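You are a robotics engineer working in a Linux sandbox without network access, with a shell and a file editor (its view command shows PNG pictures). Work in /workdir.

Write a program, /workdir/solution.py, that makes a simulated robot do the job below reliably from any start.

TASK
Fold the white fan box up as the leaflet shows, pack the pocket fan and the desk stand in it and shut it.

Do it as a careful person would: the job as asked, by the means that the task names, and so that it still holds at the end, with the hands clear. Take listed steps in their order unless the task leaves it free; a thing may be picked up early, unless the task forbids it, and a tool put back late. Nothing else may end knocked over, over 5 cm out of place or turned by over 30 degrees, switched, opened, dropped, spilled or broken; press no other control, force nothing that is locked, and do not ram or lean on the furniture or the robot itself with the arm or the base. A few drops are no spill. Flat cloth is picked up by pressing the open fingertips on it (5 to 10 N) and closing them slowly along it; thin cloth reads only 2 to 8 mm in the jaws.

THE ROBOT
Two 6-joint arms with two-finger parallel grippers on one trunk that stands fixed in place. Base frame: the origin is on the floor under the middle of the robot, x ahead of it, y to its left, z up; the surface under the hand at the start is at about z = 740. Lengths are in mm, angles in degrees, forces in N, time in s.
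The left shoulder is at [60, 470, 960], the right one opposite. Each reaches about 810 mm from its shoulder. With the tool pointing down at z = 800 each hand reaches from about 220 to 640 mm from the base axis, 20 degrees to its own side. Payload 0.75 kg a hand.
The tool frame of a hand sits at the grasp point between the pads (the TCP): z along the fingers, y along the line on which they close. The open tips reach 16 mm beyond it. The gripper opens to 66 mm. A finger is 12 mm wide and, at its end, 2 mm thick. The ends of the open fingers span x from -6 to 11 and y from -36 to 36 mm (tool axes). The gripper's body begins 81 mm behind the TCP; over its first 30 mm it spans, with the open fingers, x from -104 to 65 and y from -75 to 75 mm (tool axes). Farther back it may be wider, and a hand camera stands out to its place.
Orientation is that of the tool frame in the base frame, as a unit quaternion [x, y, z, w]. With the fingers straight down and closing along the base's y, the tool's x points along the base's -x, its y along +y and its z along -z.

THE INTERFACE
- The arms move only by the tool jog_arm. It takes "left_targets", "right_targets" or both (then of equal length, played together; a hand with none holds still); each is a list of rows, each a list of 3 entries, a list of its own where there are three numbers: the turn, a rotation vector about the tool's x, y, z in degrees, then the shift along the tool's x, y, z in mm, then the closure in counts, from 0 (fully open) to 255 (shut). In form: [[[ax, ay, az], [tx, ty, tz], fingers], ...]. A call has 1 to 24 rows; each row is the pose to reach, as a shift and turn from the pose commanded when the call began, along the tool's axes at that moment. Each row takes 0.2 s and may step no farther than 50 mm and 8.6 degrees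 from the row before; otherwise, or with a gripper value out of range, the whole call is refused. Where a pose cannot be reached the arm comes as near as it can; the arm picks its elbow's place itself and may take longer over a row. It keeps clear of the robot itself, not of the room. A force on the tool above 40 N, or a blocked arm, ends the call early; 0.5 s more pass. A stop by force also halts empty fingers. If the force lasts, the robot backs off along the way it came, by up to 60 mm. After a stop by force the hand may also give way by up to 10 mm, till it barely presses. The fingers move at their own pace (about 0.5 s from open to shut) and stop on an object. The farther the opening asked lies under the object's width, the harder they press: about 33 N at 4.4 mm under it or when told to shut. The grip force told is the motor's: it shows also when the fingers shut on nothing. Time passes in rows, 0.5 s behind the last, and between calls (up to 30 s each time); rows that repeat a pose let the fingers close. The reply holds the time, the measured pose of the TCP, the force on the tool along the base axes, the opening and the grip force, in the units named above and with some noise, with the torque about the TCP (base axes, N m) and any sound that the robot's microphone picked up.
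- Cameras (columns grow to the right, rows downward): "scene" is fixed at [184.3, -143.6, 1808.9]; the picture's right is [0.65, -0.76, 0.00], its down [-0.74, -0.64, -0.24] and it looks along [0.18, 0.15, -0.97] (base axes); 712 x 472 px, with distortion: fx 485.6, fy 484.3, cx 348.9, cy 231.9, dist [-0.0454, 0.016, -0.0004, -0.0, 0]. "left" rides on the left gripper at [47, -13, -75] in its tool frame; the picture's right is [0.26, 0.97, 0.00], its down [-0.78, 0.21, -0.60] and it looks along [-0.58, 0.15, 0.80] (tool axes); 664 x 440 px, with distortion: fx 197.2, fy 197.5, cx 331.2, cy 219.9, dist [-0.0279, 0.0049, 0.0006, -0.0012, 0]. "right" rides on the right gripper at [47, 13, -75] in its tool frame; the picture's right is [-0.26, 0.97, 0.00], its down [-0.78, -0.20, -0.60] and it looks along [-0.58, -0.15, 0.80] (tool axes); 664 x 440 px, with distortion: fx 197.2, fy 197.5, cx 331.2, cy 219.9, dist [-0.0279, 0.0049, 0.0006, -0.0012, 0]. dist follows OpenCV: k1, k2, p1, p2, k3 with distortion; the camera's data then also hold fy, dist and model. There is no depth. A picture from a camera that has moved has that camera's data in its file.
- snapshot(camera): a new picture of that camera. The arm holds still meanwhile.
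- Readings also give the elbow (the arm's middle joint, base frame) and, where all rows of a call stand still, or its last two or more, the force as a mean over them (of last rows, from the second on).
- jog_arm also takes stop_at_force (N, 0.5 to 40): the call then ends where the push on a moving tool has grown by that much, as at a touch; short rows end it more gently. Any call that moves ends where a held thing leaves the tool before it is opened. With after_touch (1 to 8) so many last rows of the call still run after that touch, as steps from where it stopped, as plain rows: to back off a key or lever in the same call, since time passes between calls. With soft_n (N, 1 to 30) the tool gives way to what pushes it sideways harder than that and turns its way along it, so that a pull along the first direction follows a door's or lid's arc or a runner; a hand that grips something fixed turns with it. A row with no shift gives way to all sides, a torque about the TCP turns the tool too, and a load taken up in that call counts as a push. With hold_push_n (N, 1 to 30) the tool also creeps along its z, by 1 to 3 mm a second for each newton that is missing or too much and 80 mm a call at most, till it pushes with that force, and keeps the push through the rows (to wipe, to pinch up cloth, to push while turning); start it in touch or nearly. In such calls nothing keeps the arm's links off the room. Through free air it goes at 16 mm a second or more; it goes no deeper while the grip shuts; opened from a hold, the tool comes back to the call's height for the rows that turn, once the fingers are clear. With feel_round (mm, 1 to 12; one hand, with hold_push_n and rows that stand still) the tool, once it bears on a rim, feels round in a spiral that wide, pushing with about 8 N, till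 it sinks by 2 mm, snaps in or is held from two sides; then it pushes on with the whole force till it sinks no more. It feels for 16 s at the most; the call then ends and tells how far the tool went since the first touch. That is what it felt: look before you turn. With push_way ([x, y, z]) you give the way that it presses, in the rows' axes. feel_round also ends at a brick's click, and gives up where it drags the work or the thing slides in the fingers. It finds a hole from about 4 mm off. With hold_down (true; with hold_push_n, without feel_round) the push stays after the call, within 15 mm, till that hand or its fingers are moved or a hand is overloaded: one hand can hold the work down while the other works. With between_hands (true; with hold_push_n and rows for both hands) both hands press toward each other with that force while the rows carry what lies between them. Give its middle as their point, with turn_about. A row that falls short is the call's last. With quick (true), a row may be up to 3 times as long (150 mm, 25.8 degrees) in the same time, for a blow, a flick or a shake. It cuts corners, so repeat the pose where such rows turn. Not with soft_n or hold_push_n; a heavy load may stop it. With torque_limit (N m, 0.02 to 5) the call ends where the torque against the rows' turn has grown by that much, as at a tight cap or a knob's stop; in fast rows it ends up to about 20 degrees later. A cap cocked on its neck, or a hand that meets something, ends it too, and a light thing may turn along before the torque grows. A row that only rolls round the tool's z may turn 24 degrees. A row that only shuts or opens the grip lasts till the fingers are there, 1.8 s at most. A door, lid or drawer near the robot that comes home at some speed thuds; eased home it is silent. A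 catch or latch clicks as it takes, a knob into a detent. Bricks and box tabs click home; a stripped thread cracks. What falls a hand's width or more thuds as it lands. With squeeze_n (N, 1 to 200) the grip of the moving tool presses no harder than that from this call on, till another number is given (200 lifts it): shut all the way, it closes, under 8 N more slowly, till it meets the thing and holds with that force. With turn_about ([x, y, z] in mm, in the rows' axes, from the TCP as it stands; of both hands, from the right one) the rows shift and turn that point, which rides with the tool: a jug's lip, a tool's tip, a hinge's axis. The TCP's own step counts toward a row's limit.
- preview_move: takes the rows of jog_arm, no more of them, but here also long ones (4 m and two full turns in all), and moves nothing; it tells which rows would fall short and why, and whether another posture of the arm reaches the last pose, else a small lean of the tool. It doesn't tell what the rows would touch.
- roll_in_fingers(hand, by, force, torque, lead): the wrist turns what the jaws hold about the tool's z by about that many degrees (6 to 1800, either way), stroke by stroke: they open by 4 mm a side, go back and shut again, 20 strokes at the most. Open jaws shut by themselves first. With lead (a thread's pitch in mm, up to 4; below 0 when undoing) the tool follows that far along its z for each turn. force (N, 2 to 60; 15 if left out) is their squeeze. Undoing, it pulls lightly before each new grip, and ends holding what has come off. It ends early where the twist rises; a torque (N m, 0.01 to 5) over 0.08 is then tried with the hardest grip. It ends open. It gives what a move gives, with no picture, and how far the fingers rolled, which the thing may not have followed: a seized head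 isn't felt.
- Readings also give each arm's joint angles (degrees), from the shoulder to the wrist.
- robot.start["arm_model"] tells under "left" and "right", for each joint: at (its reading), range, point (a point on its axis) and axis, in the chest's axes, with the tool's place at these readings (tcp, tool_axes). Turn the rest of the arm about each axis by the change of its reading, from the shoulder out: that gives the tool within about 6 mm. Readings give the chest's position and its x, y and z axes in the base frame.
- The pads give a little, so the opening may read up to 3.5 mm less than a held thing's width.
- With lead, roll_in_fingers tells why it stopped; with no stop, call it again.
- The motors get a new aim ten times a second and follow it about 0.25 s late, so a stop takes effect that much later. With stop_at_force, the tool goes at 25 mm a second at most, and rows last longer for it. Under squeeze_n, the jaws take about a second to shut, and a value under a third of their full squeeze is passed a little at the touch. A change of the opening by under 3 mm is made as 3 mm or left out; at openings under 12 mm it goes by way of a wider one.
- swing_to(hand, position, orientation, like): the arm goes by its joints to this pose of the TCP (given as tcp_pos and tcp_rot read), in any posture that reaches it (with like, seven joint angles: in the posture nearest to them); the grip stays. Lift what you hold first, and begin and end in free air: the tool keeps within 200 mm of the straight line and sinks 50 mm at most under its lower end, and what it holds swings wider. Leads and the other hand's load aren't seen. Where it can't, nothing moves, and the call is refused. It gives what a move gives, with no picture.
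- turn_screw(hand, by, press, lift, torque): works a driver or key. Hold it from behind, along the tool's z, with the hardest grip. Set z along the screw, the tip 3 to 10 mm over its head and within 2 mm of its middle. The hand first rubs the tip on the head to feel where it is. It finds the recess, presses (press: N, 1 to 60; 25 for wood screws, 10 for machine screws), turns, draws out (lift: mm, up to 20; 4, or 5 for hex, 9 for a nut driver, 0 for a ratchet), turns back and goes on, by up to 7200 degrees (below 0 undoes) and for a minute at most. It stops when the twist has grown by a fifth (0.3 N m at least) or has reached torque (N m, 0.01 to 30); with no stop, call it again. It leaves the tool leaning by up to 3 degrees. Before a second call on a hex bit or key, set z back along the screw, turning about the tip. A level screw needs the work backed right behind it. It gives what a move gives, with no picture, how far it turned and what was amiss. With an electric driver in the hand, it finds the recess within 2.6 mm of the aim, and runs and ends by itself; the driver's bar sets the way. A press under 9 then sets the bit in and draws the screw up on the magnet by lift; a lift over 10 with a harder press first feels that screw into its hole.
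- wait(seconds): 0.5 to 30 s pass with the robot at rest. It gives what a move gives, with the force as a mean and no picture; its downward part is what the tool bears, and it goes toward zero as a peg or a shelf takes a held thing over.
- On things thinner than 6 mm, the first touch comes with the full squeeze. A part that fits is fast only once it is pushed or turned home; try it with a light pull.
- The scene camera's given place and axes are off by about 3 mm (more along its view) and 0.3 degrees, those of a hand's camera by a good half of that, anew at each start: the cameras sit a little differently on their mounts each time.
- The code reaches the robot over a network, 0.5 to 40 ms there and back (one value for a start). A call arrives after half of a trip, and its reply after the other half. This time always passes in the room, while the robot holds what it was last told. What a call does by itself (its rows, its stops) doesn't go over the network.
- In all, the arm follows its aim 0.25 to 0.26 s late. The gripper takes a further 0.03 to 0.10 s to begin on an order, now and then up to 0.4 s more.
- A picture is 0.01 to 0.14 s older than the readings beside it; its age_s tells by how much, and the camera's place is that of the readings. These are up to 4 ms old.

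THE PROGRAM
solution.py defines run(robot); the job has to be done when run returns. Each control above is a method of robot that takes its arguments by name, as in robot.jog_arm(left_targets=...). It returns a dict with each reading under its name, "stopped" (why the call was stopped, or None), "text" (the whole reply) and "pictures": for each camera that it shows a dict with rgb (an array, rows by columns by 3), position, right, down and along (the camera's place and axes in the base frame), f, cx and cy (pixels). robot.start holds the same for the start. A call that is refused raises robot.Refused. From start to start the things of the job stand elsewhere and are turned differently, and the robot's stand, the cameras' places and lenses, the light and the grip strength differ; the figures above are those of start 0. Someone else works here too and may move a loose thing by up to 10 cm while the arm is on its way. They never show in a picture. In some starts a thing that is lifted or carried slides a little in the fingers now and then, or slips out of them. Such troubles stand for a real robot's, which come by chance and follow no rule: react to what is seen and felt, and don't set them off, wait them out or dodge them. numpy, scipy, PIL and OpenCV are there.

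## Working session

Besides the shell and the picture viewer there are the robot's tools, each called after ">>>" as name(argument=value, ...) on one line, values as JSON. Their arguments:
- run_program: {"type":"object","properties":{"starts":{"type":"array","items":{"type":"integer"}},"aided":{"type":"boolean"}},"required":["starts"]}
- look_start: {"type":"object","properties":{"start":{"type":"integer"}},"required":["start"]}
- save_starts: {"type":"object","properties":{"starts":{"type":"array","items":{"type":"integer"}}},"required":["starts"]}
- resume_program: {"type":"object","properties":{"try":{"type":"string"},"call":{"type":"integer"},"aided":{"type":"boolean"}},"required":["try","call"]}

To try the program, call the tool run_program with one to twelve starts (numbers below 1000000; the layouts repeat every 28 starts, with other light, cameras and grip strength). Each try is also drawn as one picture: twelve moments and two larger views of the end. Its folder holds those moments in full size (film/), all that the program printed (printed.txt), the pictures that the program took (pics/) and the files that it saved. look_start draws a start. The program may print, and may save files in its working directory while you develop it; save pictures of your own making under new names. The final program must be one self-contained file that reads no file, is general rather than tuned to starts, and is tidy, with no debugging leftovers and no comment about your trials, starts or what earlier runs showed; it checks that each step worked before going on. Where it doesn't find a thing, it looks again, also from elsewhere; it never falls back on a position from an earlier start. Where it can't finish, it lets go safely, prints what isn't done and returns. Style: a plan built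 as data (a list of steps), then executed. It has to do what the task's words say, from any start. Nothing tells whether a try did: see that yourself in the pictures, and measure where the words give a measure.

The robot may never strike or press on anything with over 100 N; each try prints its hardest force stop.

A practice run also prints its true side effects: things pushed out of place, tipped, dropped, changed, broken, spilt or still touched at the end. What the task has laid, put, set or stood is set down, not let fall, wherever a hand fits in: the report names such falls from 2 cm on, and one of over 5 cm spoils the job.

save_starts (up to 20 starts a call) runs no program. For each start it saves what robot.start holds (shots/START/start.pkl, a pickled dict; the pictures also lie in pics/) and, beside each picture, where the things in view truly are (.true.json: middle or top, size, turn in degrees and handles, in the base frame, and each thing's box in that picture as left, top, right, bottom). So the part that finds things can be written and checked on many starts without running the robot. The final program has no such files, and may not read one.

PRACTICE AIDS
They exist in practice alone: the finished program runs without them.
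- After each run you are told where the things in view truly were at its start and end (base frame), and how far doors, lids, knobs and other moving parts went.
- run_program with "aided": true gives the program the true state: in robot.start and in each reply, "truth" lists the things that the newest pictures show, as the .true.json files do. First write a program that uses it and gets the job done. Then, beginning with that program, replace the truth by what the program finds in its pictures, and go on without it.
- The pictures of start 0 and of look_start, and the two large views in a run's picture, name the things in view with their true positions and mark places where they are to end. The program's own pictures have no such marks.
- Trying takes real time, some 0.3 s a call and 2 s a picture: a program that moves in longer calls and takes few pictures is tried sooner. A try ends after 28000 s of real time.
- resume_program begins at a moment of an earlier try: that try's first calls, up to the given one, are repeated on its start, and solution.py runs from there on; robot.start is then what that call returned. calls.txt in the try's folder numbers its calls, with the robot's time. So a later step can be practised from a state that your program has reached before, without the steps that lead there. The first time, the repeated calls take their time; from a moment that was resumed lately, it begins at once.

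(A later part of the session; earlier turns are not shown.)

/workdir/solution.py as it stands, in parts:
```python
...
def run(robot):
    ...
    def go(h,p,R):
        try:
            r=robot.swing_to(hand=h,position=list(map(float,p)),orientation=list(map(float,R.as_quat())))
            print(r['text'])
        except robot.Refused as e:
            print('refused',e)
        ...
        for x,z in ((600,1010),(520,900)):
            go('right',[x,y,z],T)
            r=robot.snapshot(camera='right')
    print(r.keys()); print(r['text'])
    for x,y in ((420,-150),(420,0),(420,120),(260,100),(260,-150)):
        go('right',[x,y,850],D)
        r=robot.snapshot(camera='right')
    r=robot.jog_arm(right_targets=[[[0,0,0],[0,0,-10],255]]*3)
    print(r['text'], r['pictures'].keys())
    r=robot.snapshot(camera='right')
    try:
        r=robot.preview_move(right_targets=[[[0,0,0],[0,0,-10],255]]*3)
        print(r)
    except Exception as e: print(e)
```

View /workdir/runs/003_start3/film.png

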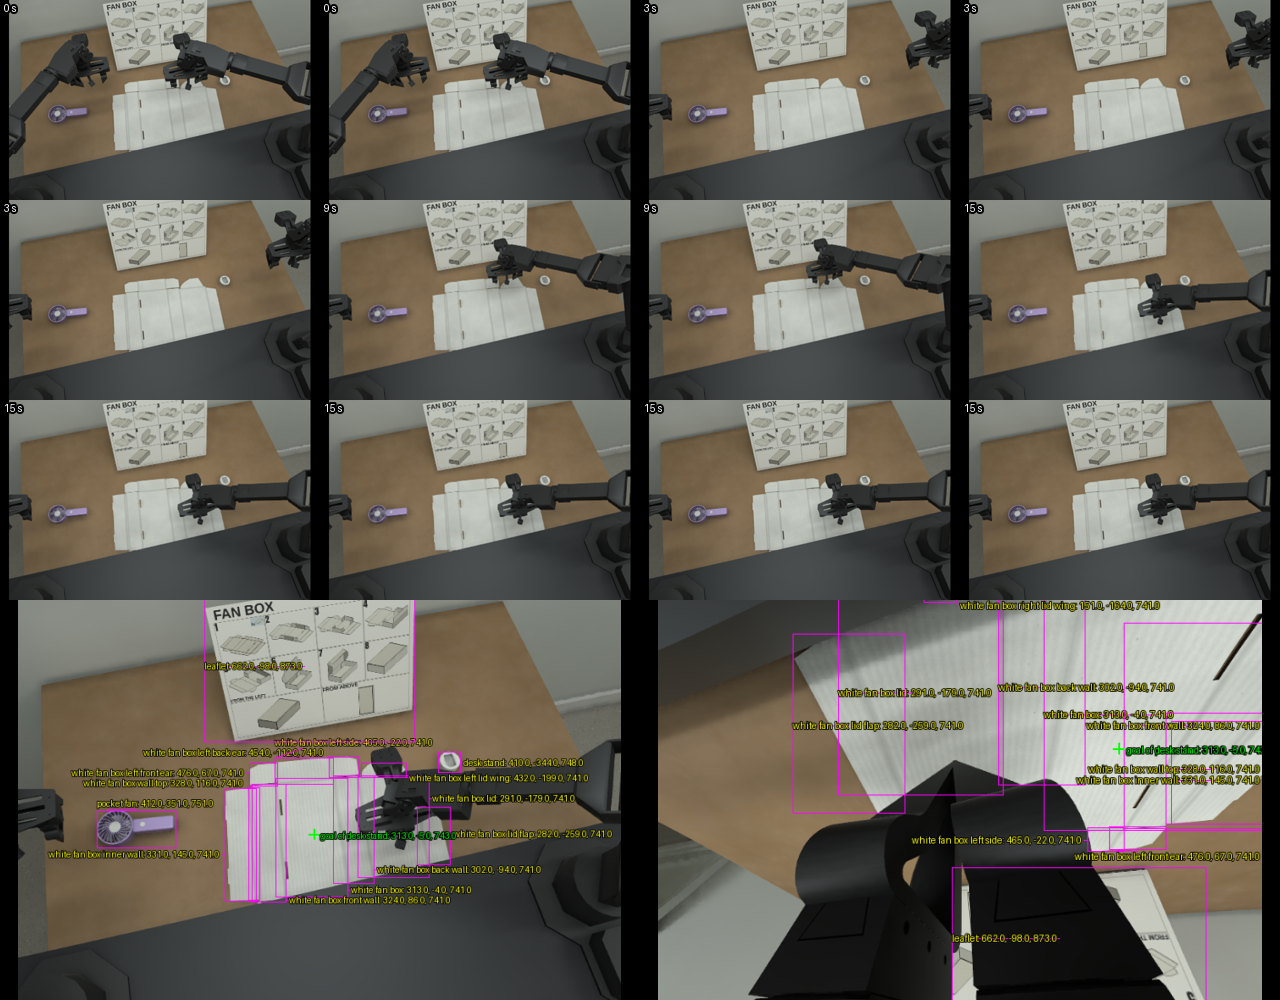

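```bash
cd /workdir; cat > dev/mont.py <<'E'
import sys
from PIL import Image, ImageDraw
def mont(files,out,cols=3,scale=1.0,rot=False):
    ims=[Image.open(f).convert('RGB') for f in files]
    ims=[(i.rotate(180) if rot and 'scene' not in f else i) for i,f in zip(ims,files)]
    ims=[i.resize((int(i.width*scale),int(i.height*scale)),Image.LANCZOS) for i in ims]
    w=max(i.width for i in ims);h=max(i.height for i in ims)
    W=Image.new('RGB',(w*cols,h*((len(ims)+cols-1)//cols)))
    for k,i in enumerate(ims):
        ImageDraw.Draw(i).text((3,3),files[k].split('/')[-1],fill=(255,255,0))
        W.paste(i,(w*(k%cols),h*(k//cols)))
    W.save(out)
if __name__=='__main__':
    mont(sys.argv[5:],sys.argv[1],int(sys.argv[2]),float(sys.argv[3]),int(sys.argv[4]))
E
cd runs/003_start3/pics; python3 /workdir/dev/mont.py /tmp/m.png 2 1.3 1 011_right.png 015_right.png 018_right.png 020_right.png 022_right.png 026_right.png
```

```text
(no output)
```

View /tmp/m.png

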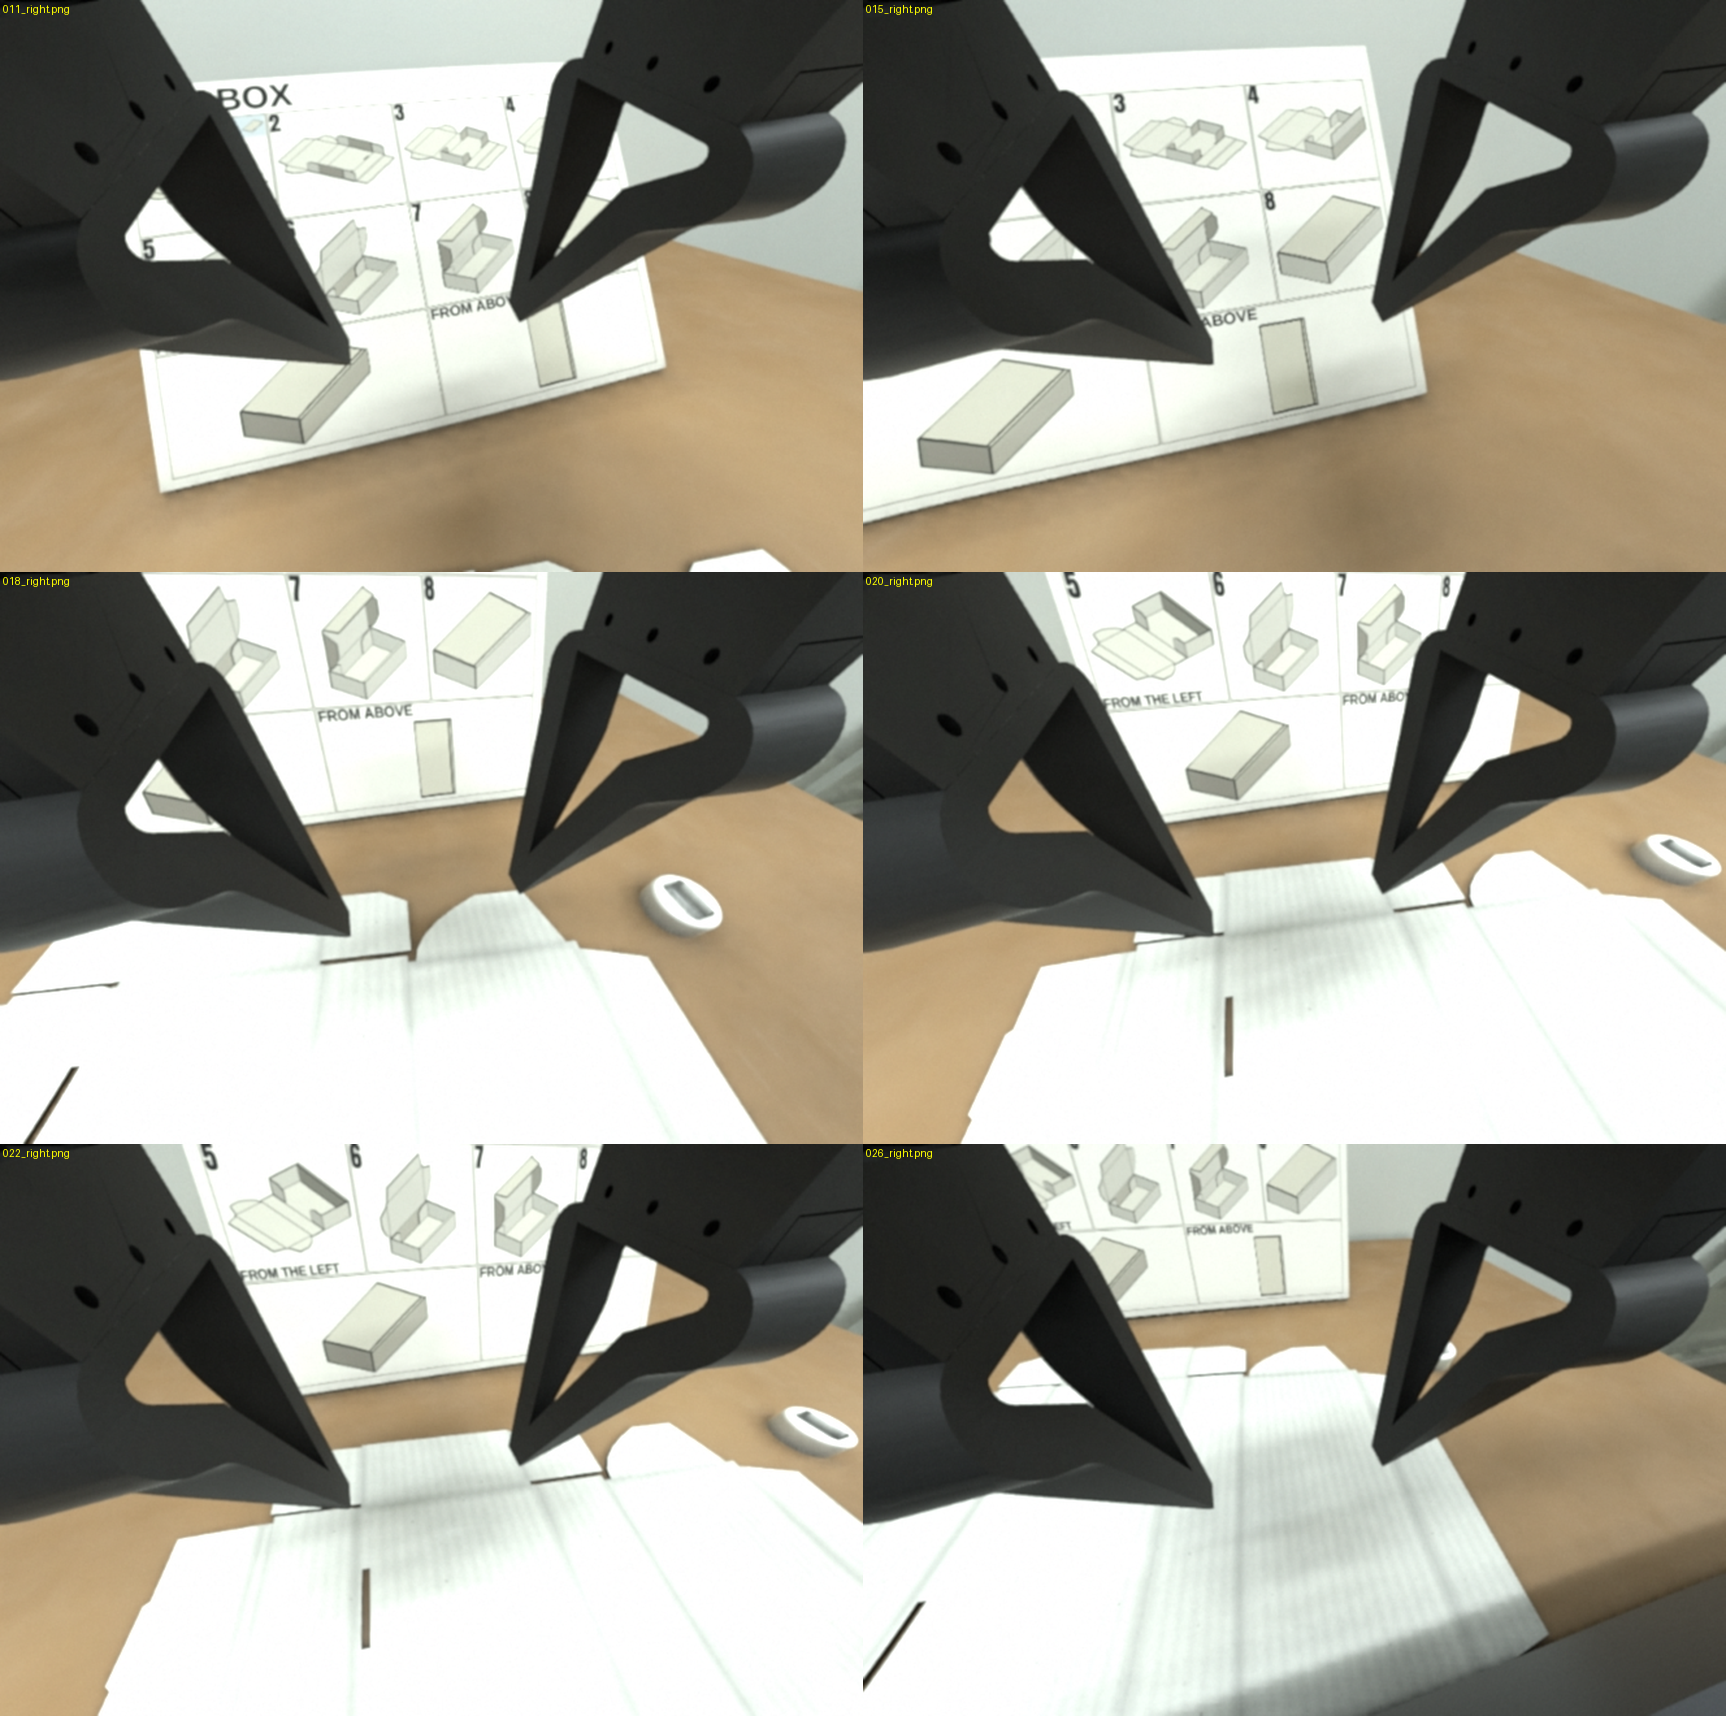

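```bash
cd /workdir; cat > /tmp/a.py <<'E'
import json,glob,numpy as np,pickle,cv2
np.set_printoptions(precision=2,suppress=True,linewidth=200)
def proj(p,P):
    R=np.array([p['right'],p['down'],p['along']]); q=(P-p['position'])@R.T
    x=q[...,0]/q[...,2];y=q[...,1]/q[...,2];k1,k2,p1,p2,k3=p['dist'];r=x*x+y*y
    s=1+k1*r+k2*r*r+k3*r**3
    return np.stack([p['f']*(x*s+2*p1*x*y+p2*(r+2*x*x))+p['cx'],p['fy']*(y*s+p1*(r+2*y*y)+2*p2*x*y)+p['cy']],-1)
ims=[];acc={}
S=2.5
vv,uu=np.meshgrid(200-np.arange(int(500*S))/S,200-np.arange(int(400*S))/S)
for s in range(40):
    d=pickle.load(open(f'shots/{s}/start.pkl','rb'))
    T={}
    for c in ['scene','left','right']:
        for t in json.load(open(f'shots/{s}/pics/000_{c}.true.json'))['things']: T[t['name']]=t
    b=T['white fan box'];c=np.array(b['centre']);a=np.radians(b['yaw']+180)
    # refine yaw
    f,k=T.get('white fan box inner wall'),T.get('white fan box lid flap')
    if f and k:
        w=np.array(f['centre'])-k['centre'];a=np.arctan2(w[1],w[0])-np.pi/2
    U=np.array([np.cos(a),np.sin(a),0]);V=np.array([-np.sin(a),np.cos(a),0])
    if s<28:
      for n,t in T.items():
        if 'pivot' in t:
            acc.setdefault(n,[]).append([(np.array(t[k])-c)@e for k in('pivot','centre') for e in (U,V)])
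    P=c+uu[...,None]*U+vv[...,None]*V;P[...,2]=742.5
    p=d['pictures']['scene']
    if p['along'][2]>-0.9: continue
    m=proj(p,P).astype(np.float32)
    im=cv2.remap(p['rgb'],m[...,0],m[...,1],cv2.INTER_CUBIC).astype(np.float32)
    w=np.percentile(im[300:700,200:1000].reshape(-1,3),90,axis=0)
    ims.append(im/w*220)
for n,v in acc.items(): print(n,len(v),np.mean(v,0))
ims=np.array(ims)
ok=ims.mean(-1)>95
def med(ims,ok):
    x=np.where(ok[...,None],ims,np.nan); return np.nan_to_num(np.nanmedian(x,0))
ref=med(ims,ok)
for it in range(2):
    out=[]
    for im,o in zip(ims,ok):
        W=np.eye(2,3,dtype=np.float32)
        try:
            _,W=cv2.findTransformECC(ref[...,2].astype(np.float32),im[...,2].copy(),W,cv2.MOTION_AFFINE,(3,30,1e-4),cv2.erode(o.astype(np.uint8),np.ones((25,25))),5)
        except Exception as e: print(e)
        out.append(cv2.warpAffine(im,W,im.shape[1::-1],flags=cv2.INTER_CUBIC|cv2.WARP_INVERSE_MAP))
    out=np.array(out);ref=med(out,out.mean(-1)>95)
np.save('dev/blank_top.npy',ref)
im=np.clip(ref,0,255).astype(np.uint8)[...,::-1].copy()
for g in range(-300,201,20):
    x=int((200-g)*S); cv2.line(im,(x,0),(x,8),(255,0,0),1); cv2.putText(im,str(g),(x-12,20),0,0.35,(255,0,0))
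    cv2.line(im,(0,x),(8,x),(255,0,0),1); cv2.putText(im,str(g),(10,x+4),0,0.35,(255,0,0))
cv2.imwrite('/tmp/m.png',im)
E
python3 /tmp/a.py 2>&1 | grep -v Warn
```

```text
Shell command timed out.
Tool interaction exceeded 880.0 seconds.
```

View /tmp/m.png

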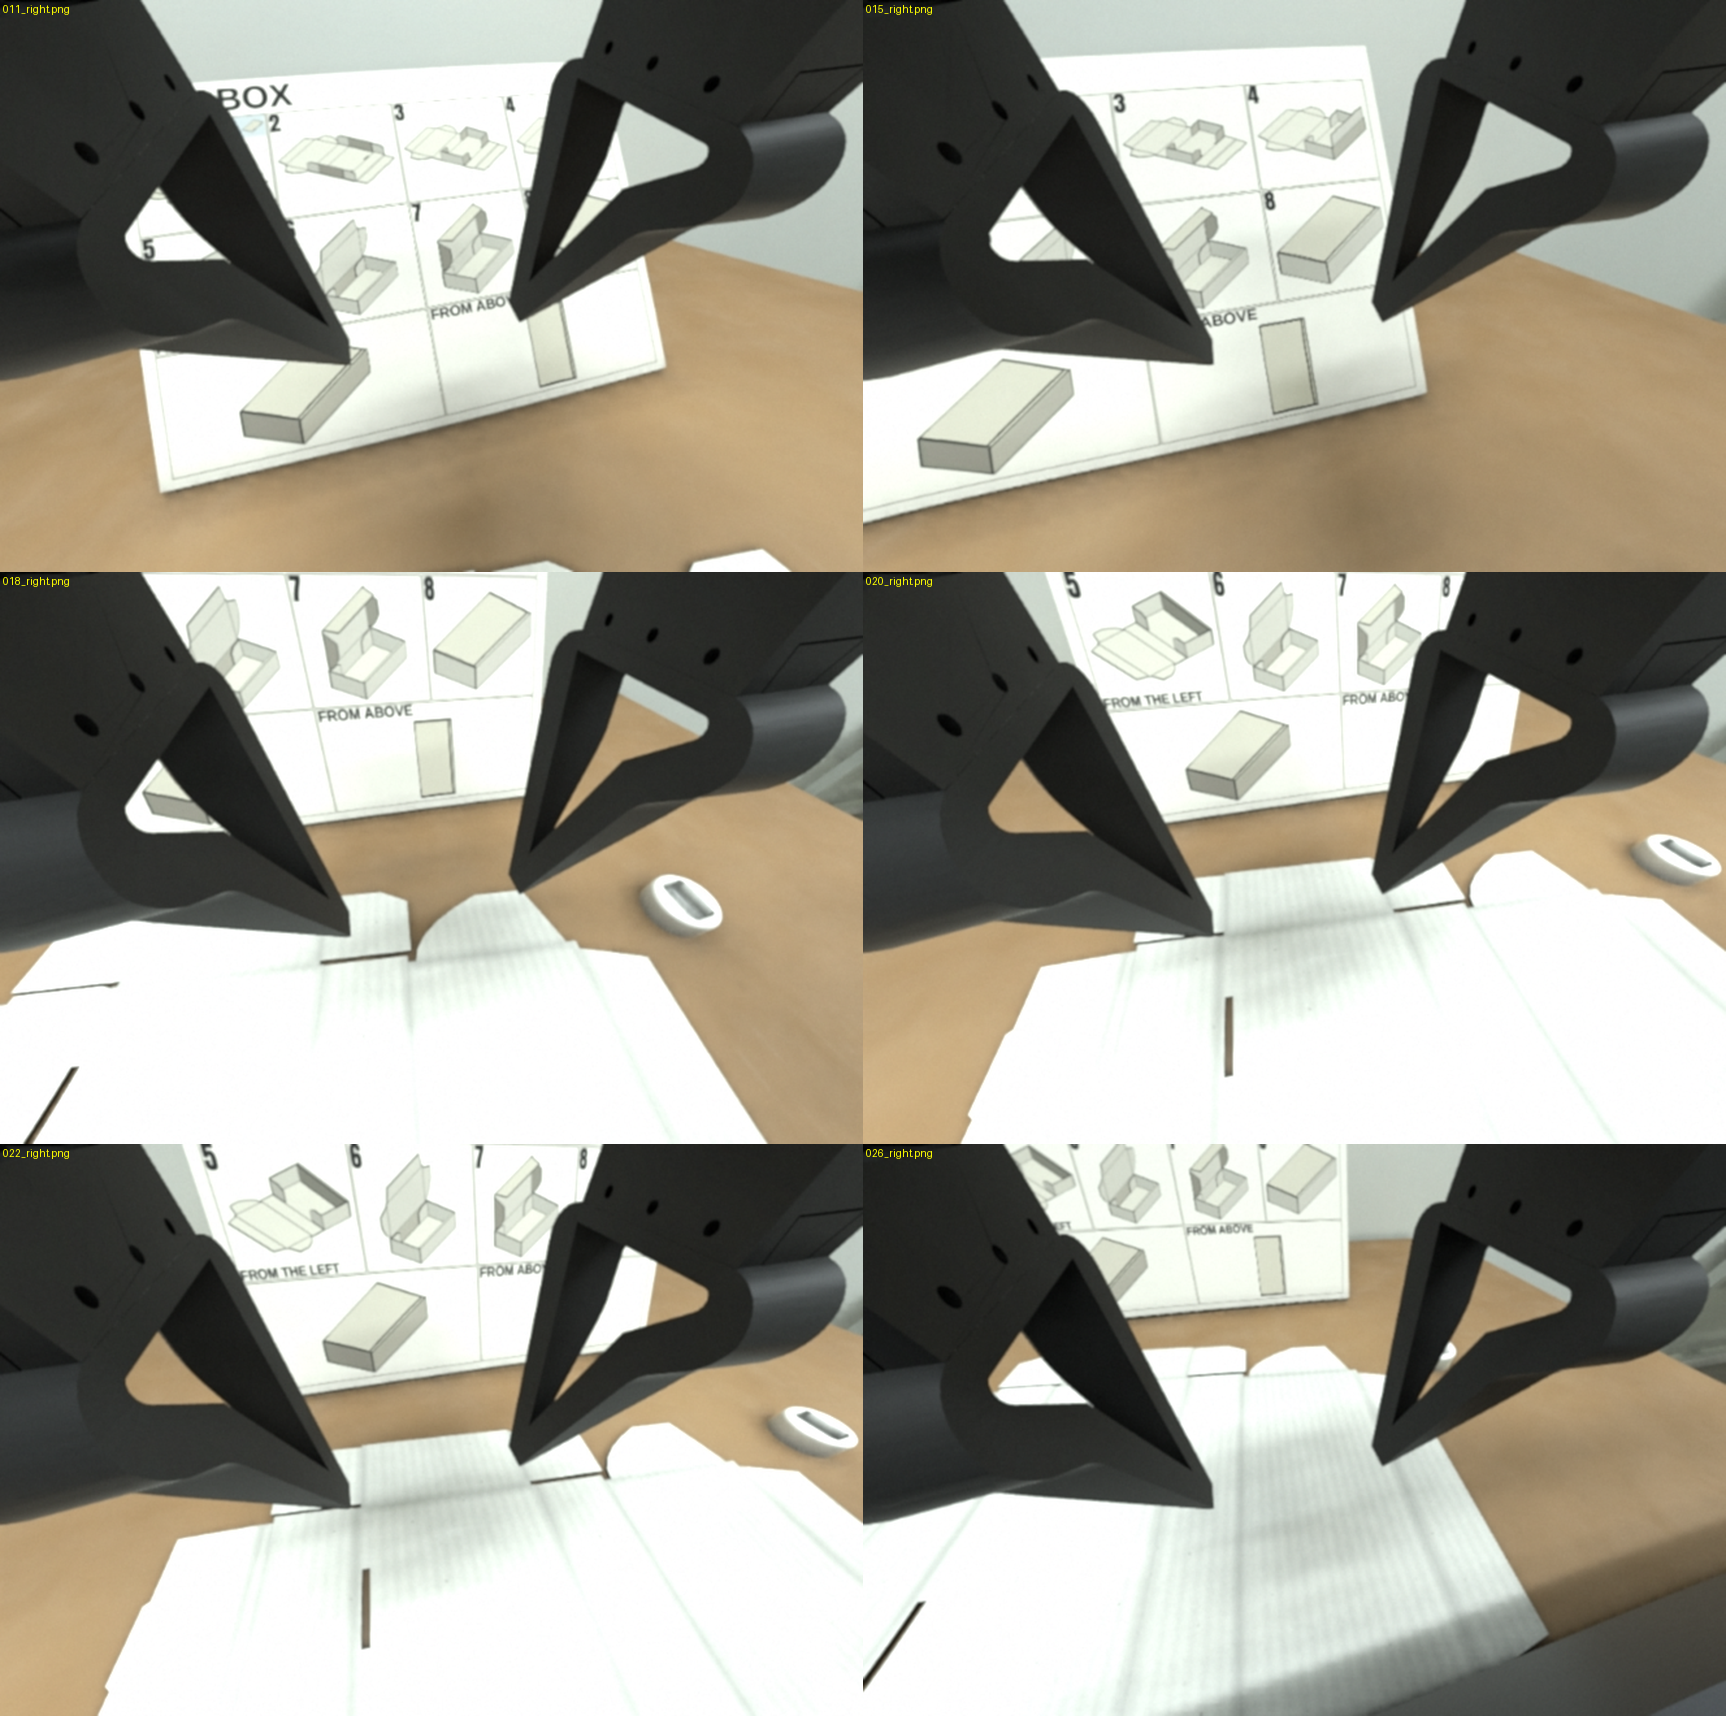

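```bash

```

```text
(no output)
```

```bash
cd /workdir; pkill -f /tmp/a.py; free -m; python3 - <<'E'
s=open('/tmp/a.py').read()
s=s.replace("S=2.5","S=1.5").replace("ims.append(im/w*220)","ims.append(np.clip(im/w*220,0,255).astype(np.uint8))")
s=s.replace("""    x=np.where(ok[...,None],ims,np.nan); return np.nan_to_num(np.nanmedian(x,0))""","""    n=ok.sum(0);out=[]
    for c in range(3):
        x=np.sort(np.where(ok,ims[...,c],255),0)
        out.append(np.take_along_axis(x,(n//2)[None],0)[0])
    return np.stack(out,-1)""")
s=s.replace("ims.mean(-1)>95","ims[...,0]>110").replace("out.mean(-1)>95","out[...,0]>110").replace("im[...,2].copy()","im[...,2].astype(np.float32)").replace("(3,30,1e-4)","(3,12,1e-4)")
s=s.replace("im=np.clip(ref,0,255).astype(np.uint8)[...,::-1].copy()","im=cv2.resize(ref[...,::-1],None,fx=2,fy=2,interpolation=cv2.INTER_CUBIC);S*=2").replace("im[300:700,200:1000]","im[200:400,100:600]")
open('/tmp/a.py','w').write(s)
E
ulimit -v 2500000; timeout 200 python3 /tmp/a.py 2>&1 | grep -v Warn
```

```text
               total        used        free      shared  buff/cache   available
Mem:            3984         265        3788          13         109        3719
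Swap:              0           0           0
white fan box inner wall 26 [ -0.   123.87   0.03 149.94]
white fan box wall top 28 [ -0.12 117.16  -0.1  120.68]
white fan box front wall 28 [-0.   64.11  0.01 90.87]
white fan box right front ear 22 [-153.79   60.71 -152.96   89.97]
white fan box right side 24 [-126.41    0.   -153.17   -0.04]
white fan box left front ear 15 [153.92  60.79 152.99  90.02]
white fan box back wall 28 [  0.06 -64.13   0.09 -90.7 ]
white fan box lid 28 [   0.11 -117.02    0.07 -176.32]
white fan box right lid wing 26 [-121.84 -176.42 -141.4  -179.41]
white fan box lid flap 28 [   0.1  -235.16    0.1  -257.36]
white fan box right back ear 25 [-153.67  -60.79 -152.98  -90.05]
white fan box left side 13 [126.57   0.19 153.26   0.14]
white fan box left lid wing 22 [ 122.13 -176.4   141.55 -179.13]
white fan box left back ear 19 [153.84 -60.57 153.09 -89.96]
```

View /tmp/m.png

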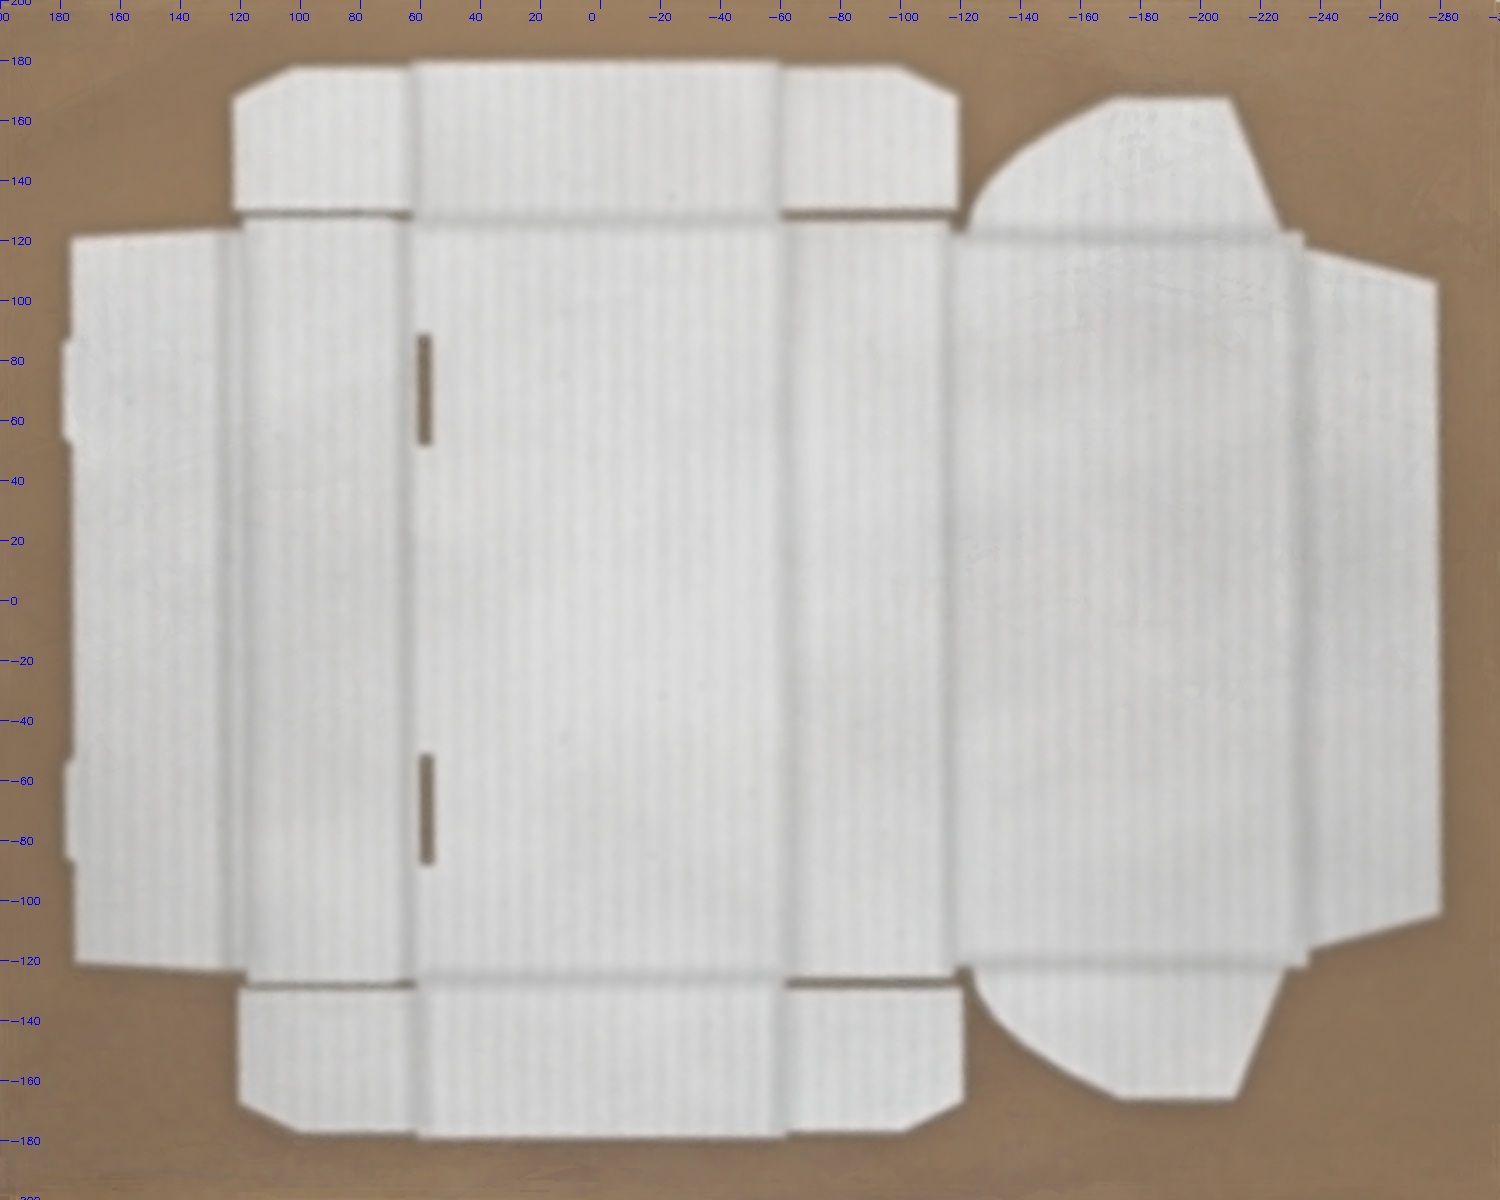

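```bash
cd /workdir
cat > dev/lib.py <<'E'
import numpy as np, pickle, json, cv2
from scipy.spatial.transform import Rotation as Rot
np.set_printoptions(precision=1,suppress=True,linewidth=200)
def pose(p=(0,0,0),R=None):
    T=np.eye(4);T[:3,3]=p
    if R is not None:T[:3,:3]=R
    return T
def inv(T):
    return pose(-T[:3,:3].T@T[:3,3],T[:3,:3].T)
def rexp(v): return cv2.Rodrigues(np.asarray(v,float))[0]
def rlog(R): return Rot.from_matrix(R).as_rotvec()
def rx(a): return rexp([np.radians(a),0,0])
def ry(a): return rexp([0,np.radians(a),0])
def rz(a): return rexp([0,0,np.radians(a)])
def app(T,P): return np.asarray(P,float)@T[:3,:3].T+T[:3,3]
DOWN=np.diag([-1.,1,-1])
def blend(A,B,t):
    return pose(A[:3,3]*(1-t)+B[:3,3]*t,A[:3,:3]@rexp(t*rlog(A[:3,:3].T@B[:3,:3])))
def diff(A,B):
    return np.r_[A[:3,3]-B[:3,3],np.degrees(rlog(A[:3,:3]@B[:3,:3].T))]
J6=[0,1,3,4,5,6]
class Chain:
    def __init__(s,m,chest=(0,0,960)):
        s.q0=np.radians(m['at'])[J6];s.lim=np.radians(m['range'])[J6]
        s.pt=np.array(m['point'])[J6]+chest;s.ax=np.array(m['axis'])[J6];s.ax/=np.linalg.norm(s.ax,axis=1)[:,None]
        s.T0=pose(np.array(m['tcp'])+chest,Rot.from_matrix(np.array(m['tool_axes']).T).as_matrix())
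    def fk(s,q,full=False):
        M=np.eye(4);pts=[];axs=[]
        for i in range(6):
            pts.append(app(M,s.pt[i]));axs.append(M[:3,:3]@s.ax[i])
            R=rexp(s.ax[i]*(q[i]-s.q0[i]));M=M@pose(s.pt[i]-R@s.pt[i],R)
        T=M@s.T0
        return (T,np.array(pts),np.array(axs)) if full else T
    def jac(s,q):
        T,p,a=s.fk(q,True)
        return T,np.vstack([np.cross(a,T[:3,3]-p).T,a.T])
    def ik(s,G,q):
        q=np.array(q,float);W=np.array([1,1,1,200,200,200.])
        for _ in range(40):
            T,J=s.jac(q);e=np.r_[G[:3,3]-T[:3,3],rlog(G[:3,:3]@T[:3,:3].T)]*W
            if np.abs(e).max()<.02:break
            J=J*W[:,None];d=np.linalg.solve(J.T@J+25*np.eye(6),J.T@e)
            q=np.clip(q+d*min(1,.4/np.abs(d).max()),s.lim[:,0],s.lim[:,1])
        return q,np.linalg.norm(e)
def cam_pose(p):
    return pose(p['position'],Rot.from_matrix(np.array([p['right'],p['down'],p['along']]).T).as_matrix())
def project(p,q):
    z=np.maximum(q[...,2],1e-3);x=q[...,0]/z;y=q[...,1]/z;k1,k2,p1,p2,k3=p['dist'];r=np.minimum(x*x+y*y,6)
    s=1+k1*r+k2*r*r+k3*r**3
    return np.stack([p['f']*(x*s+2*p1*x*y+p2*(r+2*x*x))+p['cx'],p['fy']*(y*s+p1*(r+2*y*y)+2*p2*x*y)+p['cy']],-1)
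def rays(p,px):
    K=np.array([[p['f'],0,p['cx']],[0,p['fy'],p['cy']],[0,0,1]])
    n=cv2.undistortPointsIter(np.asarray(px,float).reshape(-1,1,2),K,np.asarray(p['dist'],float),None,None,(3,30,1e-6)).reshape(-1,2)
    return np.c_[n,np.ones(len(n))]
def read_pose(r,h): return pose(r[h+'_tcp_pos'],Rot.from_quat(r[h+'_tcp_rot']).as_matrix())
def read_q(r,h): return np.radians(r[h+'_joint angles'])[J6]
def truth_box(tr):
    T={t['name'].replace('white fan box','').strip():t for t in tr}
    b=T[''];a=b['yaw']+180
    f,k=T.get('inner wall'),T.get('lid flap') or T.get('lid')
    if f and k and abs(f['now'])<1 and f['centre'][2]<743 and k['centre'][2]<743:
        w=np.array(f['centre'])-k['centre'];a=np.degrees(np.arctan2(w[1],w[0]))-90
    return pose([b['centre'][0],b['centre'][1],b['centre'][2]-1],rz(a))
def truth_line(tr):
    o=[]
    for t in sorted(tr,key=lambda t:t['name']):
        n=t['name'].replace('white fan box','').strip()
        if n=='': o.insert(0,f"box {t['centre']} yaw {(t['yaw']+360)%360-180:.0f} tilt {t['tilt']}")
        elif 'now' in t and abs(t['now'])>=1: o.append(f"{n}={t['now']:.0f}")
    return ' '.join(o)
class Rig:
    def __init__(s,robot):
        s.robot=robot;s.r=robot.start;s.log=[];s.shots=[];s.n=0
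        s.ch={h:Chain(robot.start['arm_model'][h]) for h in('left','right')} if 'arm_model' in robot.start else pickle.load(open('/workdir/dev/chains.pkl','rb'))
        s.cmd={h:read_pose(s.r,h) for h in s.ch};s.grip={h:0 for h in s.ch}
    def take(s,r,kind):
        s.n+=1
        if 'left_tcp_pos' in r:s.r=r
        s.log.append(dict(kind=kind,cmd={h:s.cmd[h].copy() for h in s.cmd},grip=dict(s.grip),r={k:v for k,v in r.items() if k not in('pictures',)}))
        if r.get('stopped'):print('STOP',s.n,r['stopped'])
        for l in r['text'].split('\n'):
            if not l.startswith(('left_','right_','time','chest','left joints','right joints')) and l.strip():print('  >>',s.n,l[:200])
        return r
    def meas(s,h): return read_pose(s.r,h)
    def q(s,h): return read_q(s.r,h)
    def swing(s,h,T):
        r=s.robot.swing_to(hand=h,position=T[:3,3].tolist(),orientation=Rot.from_matrix(T[:3,:3]).as_quat().tolist())
        s.cmd[h]=T.copy();return s.take(r,'swing')
    def rows(s,paths,**kw):
        n=max(len(p) for p in paths.values())
        for i in range(0,n,24):
            a={}
            for h,p in paths.items():
                p=(list(p)+[p[-1]]*(n-len(p)))[i:i+24];I=inv(s.cmd[h])
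                a[h+'_targets']=[[np.degrees(rlog((I@T)[:3,:3])).tolist(),(I@T)[:3,3].tolist(),int(g)] for T,g in p]
                s.cmd[h],s.grip[h]=p[-1][0].copy(),p[-1][1]
            r=s.take(s.robot.jog_arm(**a,**kw),'jog')
            if r['stopped']:break
        return r
    def path(s,h,Ts,grip=None,step=30,turn=8,hold=0):
        g=s.grip[h] if grip is None else grip;A=s.cmd[h];out=[]
        for B in Ts:
            d=diff(B,A);n=max(1,int(np.ceil(max(np.linalg.norm(d[:3])/step,np.linalg.norm(d[3:])/turn))))
            out+=[(blend(A,B,(k+1)/n),g) for k in range(n)];A=B
        return out+[(A,g)]*hold
    def move(s,h,Ts,**kw): return s.rows({h:s.path(h,Ts,**kw)})
    def snap(s,c,tag=''):
        r=s.take(s.robot.snapshot(camera=c),'snap');p=r['pictures'][c]
        s.shots.append(dict(cam=c,tag=tag,n=s.n,pic=p,r={k:v for k,v in s.r.items() if k!='pictures'},truth=r.get('truth'),cmd={h:s.cmd[h].copy() for h in s.cmd}))
        return p
    def wait(s,t): return s.take(s.robot.wait(seconds=t),'wait')
    def save(s): pickle.dump(dict(log=s.log,shots=s.shots,start=s.robot.start),open('log.pkl','wb'))
E
cat > solution.py <<'E'
import sys; sys.path.insert(0,'/workdir/dev')
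from lib import *
def run(robot):
    g=Rig(robot)
    B=truth_box(robot.start['truth'])
    park={'left':pose([300,400,1000],DOWN),'right':pose([300,-400,1000],DOWN)}
    for h in park: g.swing(h,park[h])
    g.snap('scene')
    rng=np.random.default_rng(1)
    for h,sg in(('left',1),('right',-1)):
        k=0
        while k<22:
            R=rz(-sg*rng.uniform(-20,100))@rx(rng.uniform(-30,30))@ry(rng.uniform(-30,30))@DOWN
            T=pose(app(B,[rng.uniform(-110,110),rng.uniform(-120,100),rng.uniform(60,170)]),R)
            q,e=g.ch[h].ik(T,g.q(h))
            cam=app(T,[47,0,-75])
            if e>.1 or T[0,3]<290 or cam[0]<250 or T[0,3]>480 or q[2]<.3: continue
            g.move(h,[T],step=40,hold=2); g.snap(h); k+=1
            if k==1:
                for c in(128,255,0):
                    g.move(h,[T],grip=c,hold=3); g.snap(h,'finger')
        g.move(h,[pose(g.cmd[h][:3,3]+[0,0,80],g.cmd[h][:3,:3]),park[h]],step=45)
    g.save()
E
```

```text
(no output)
```

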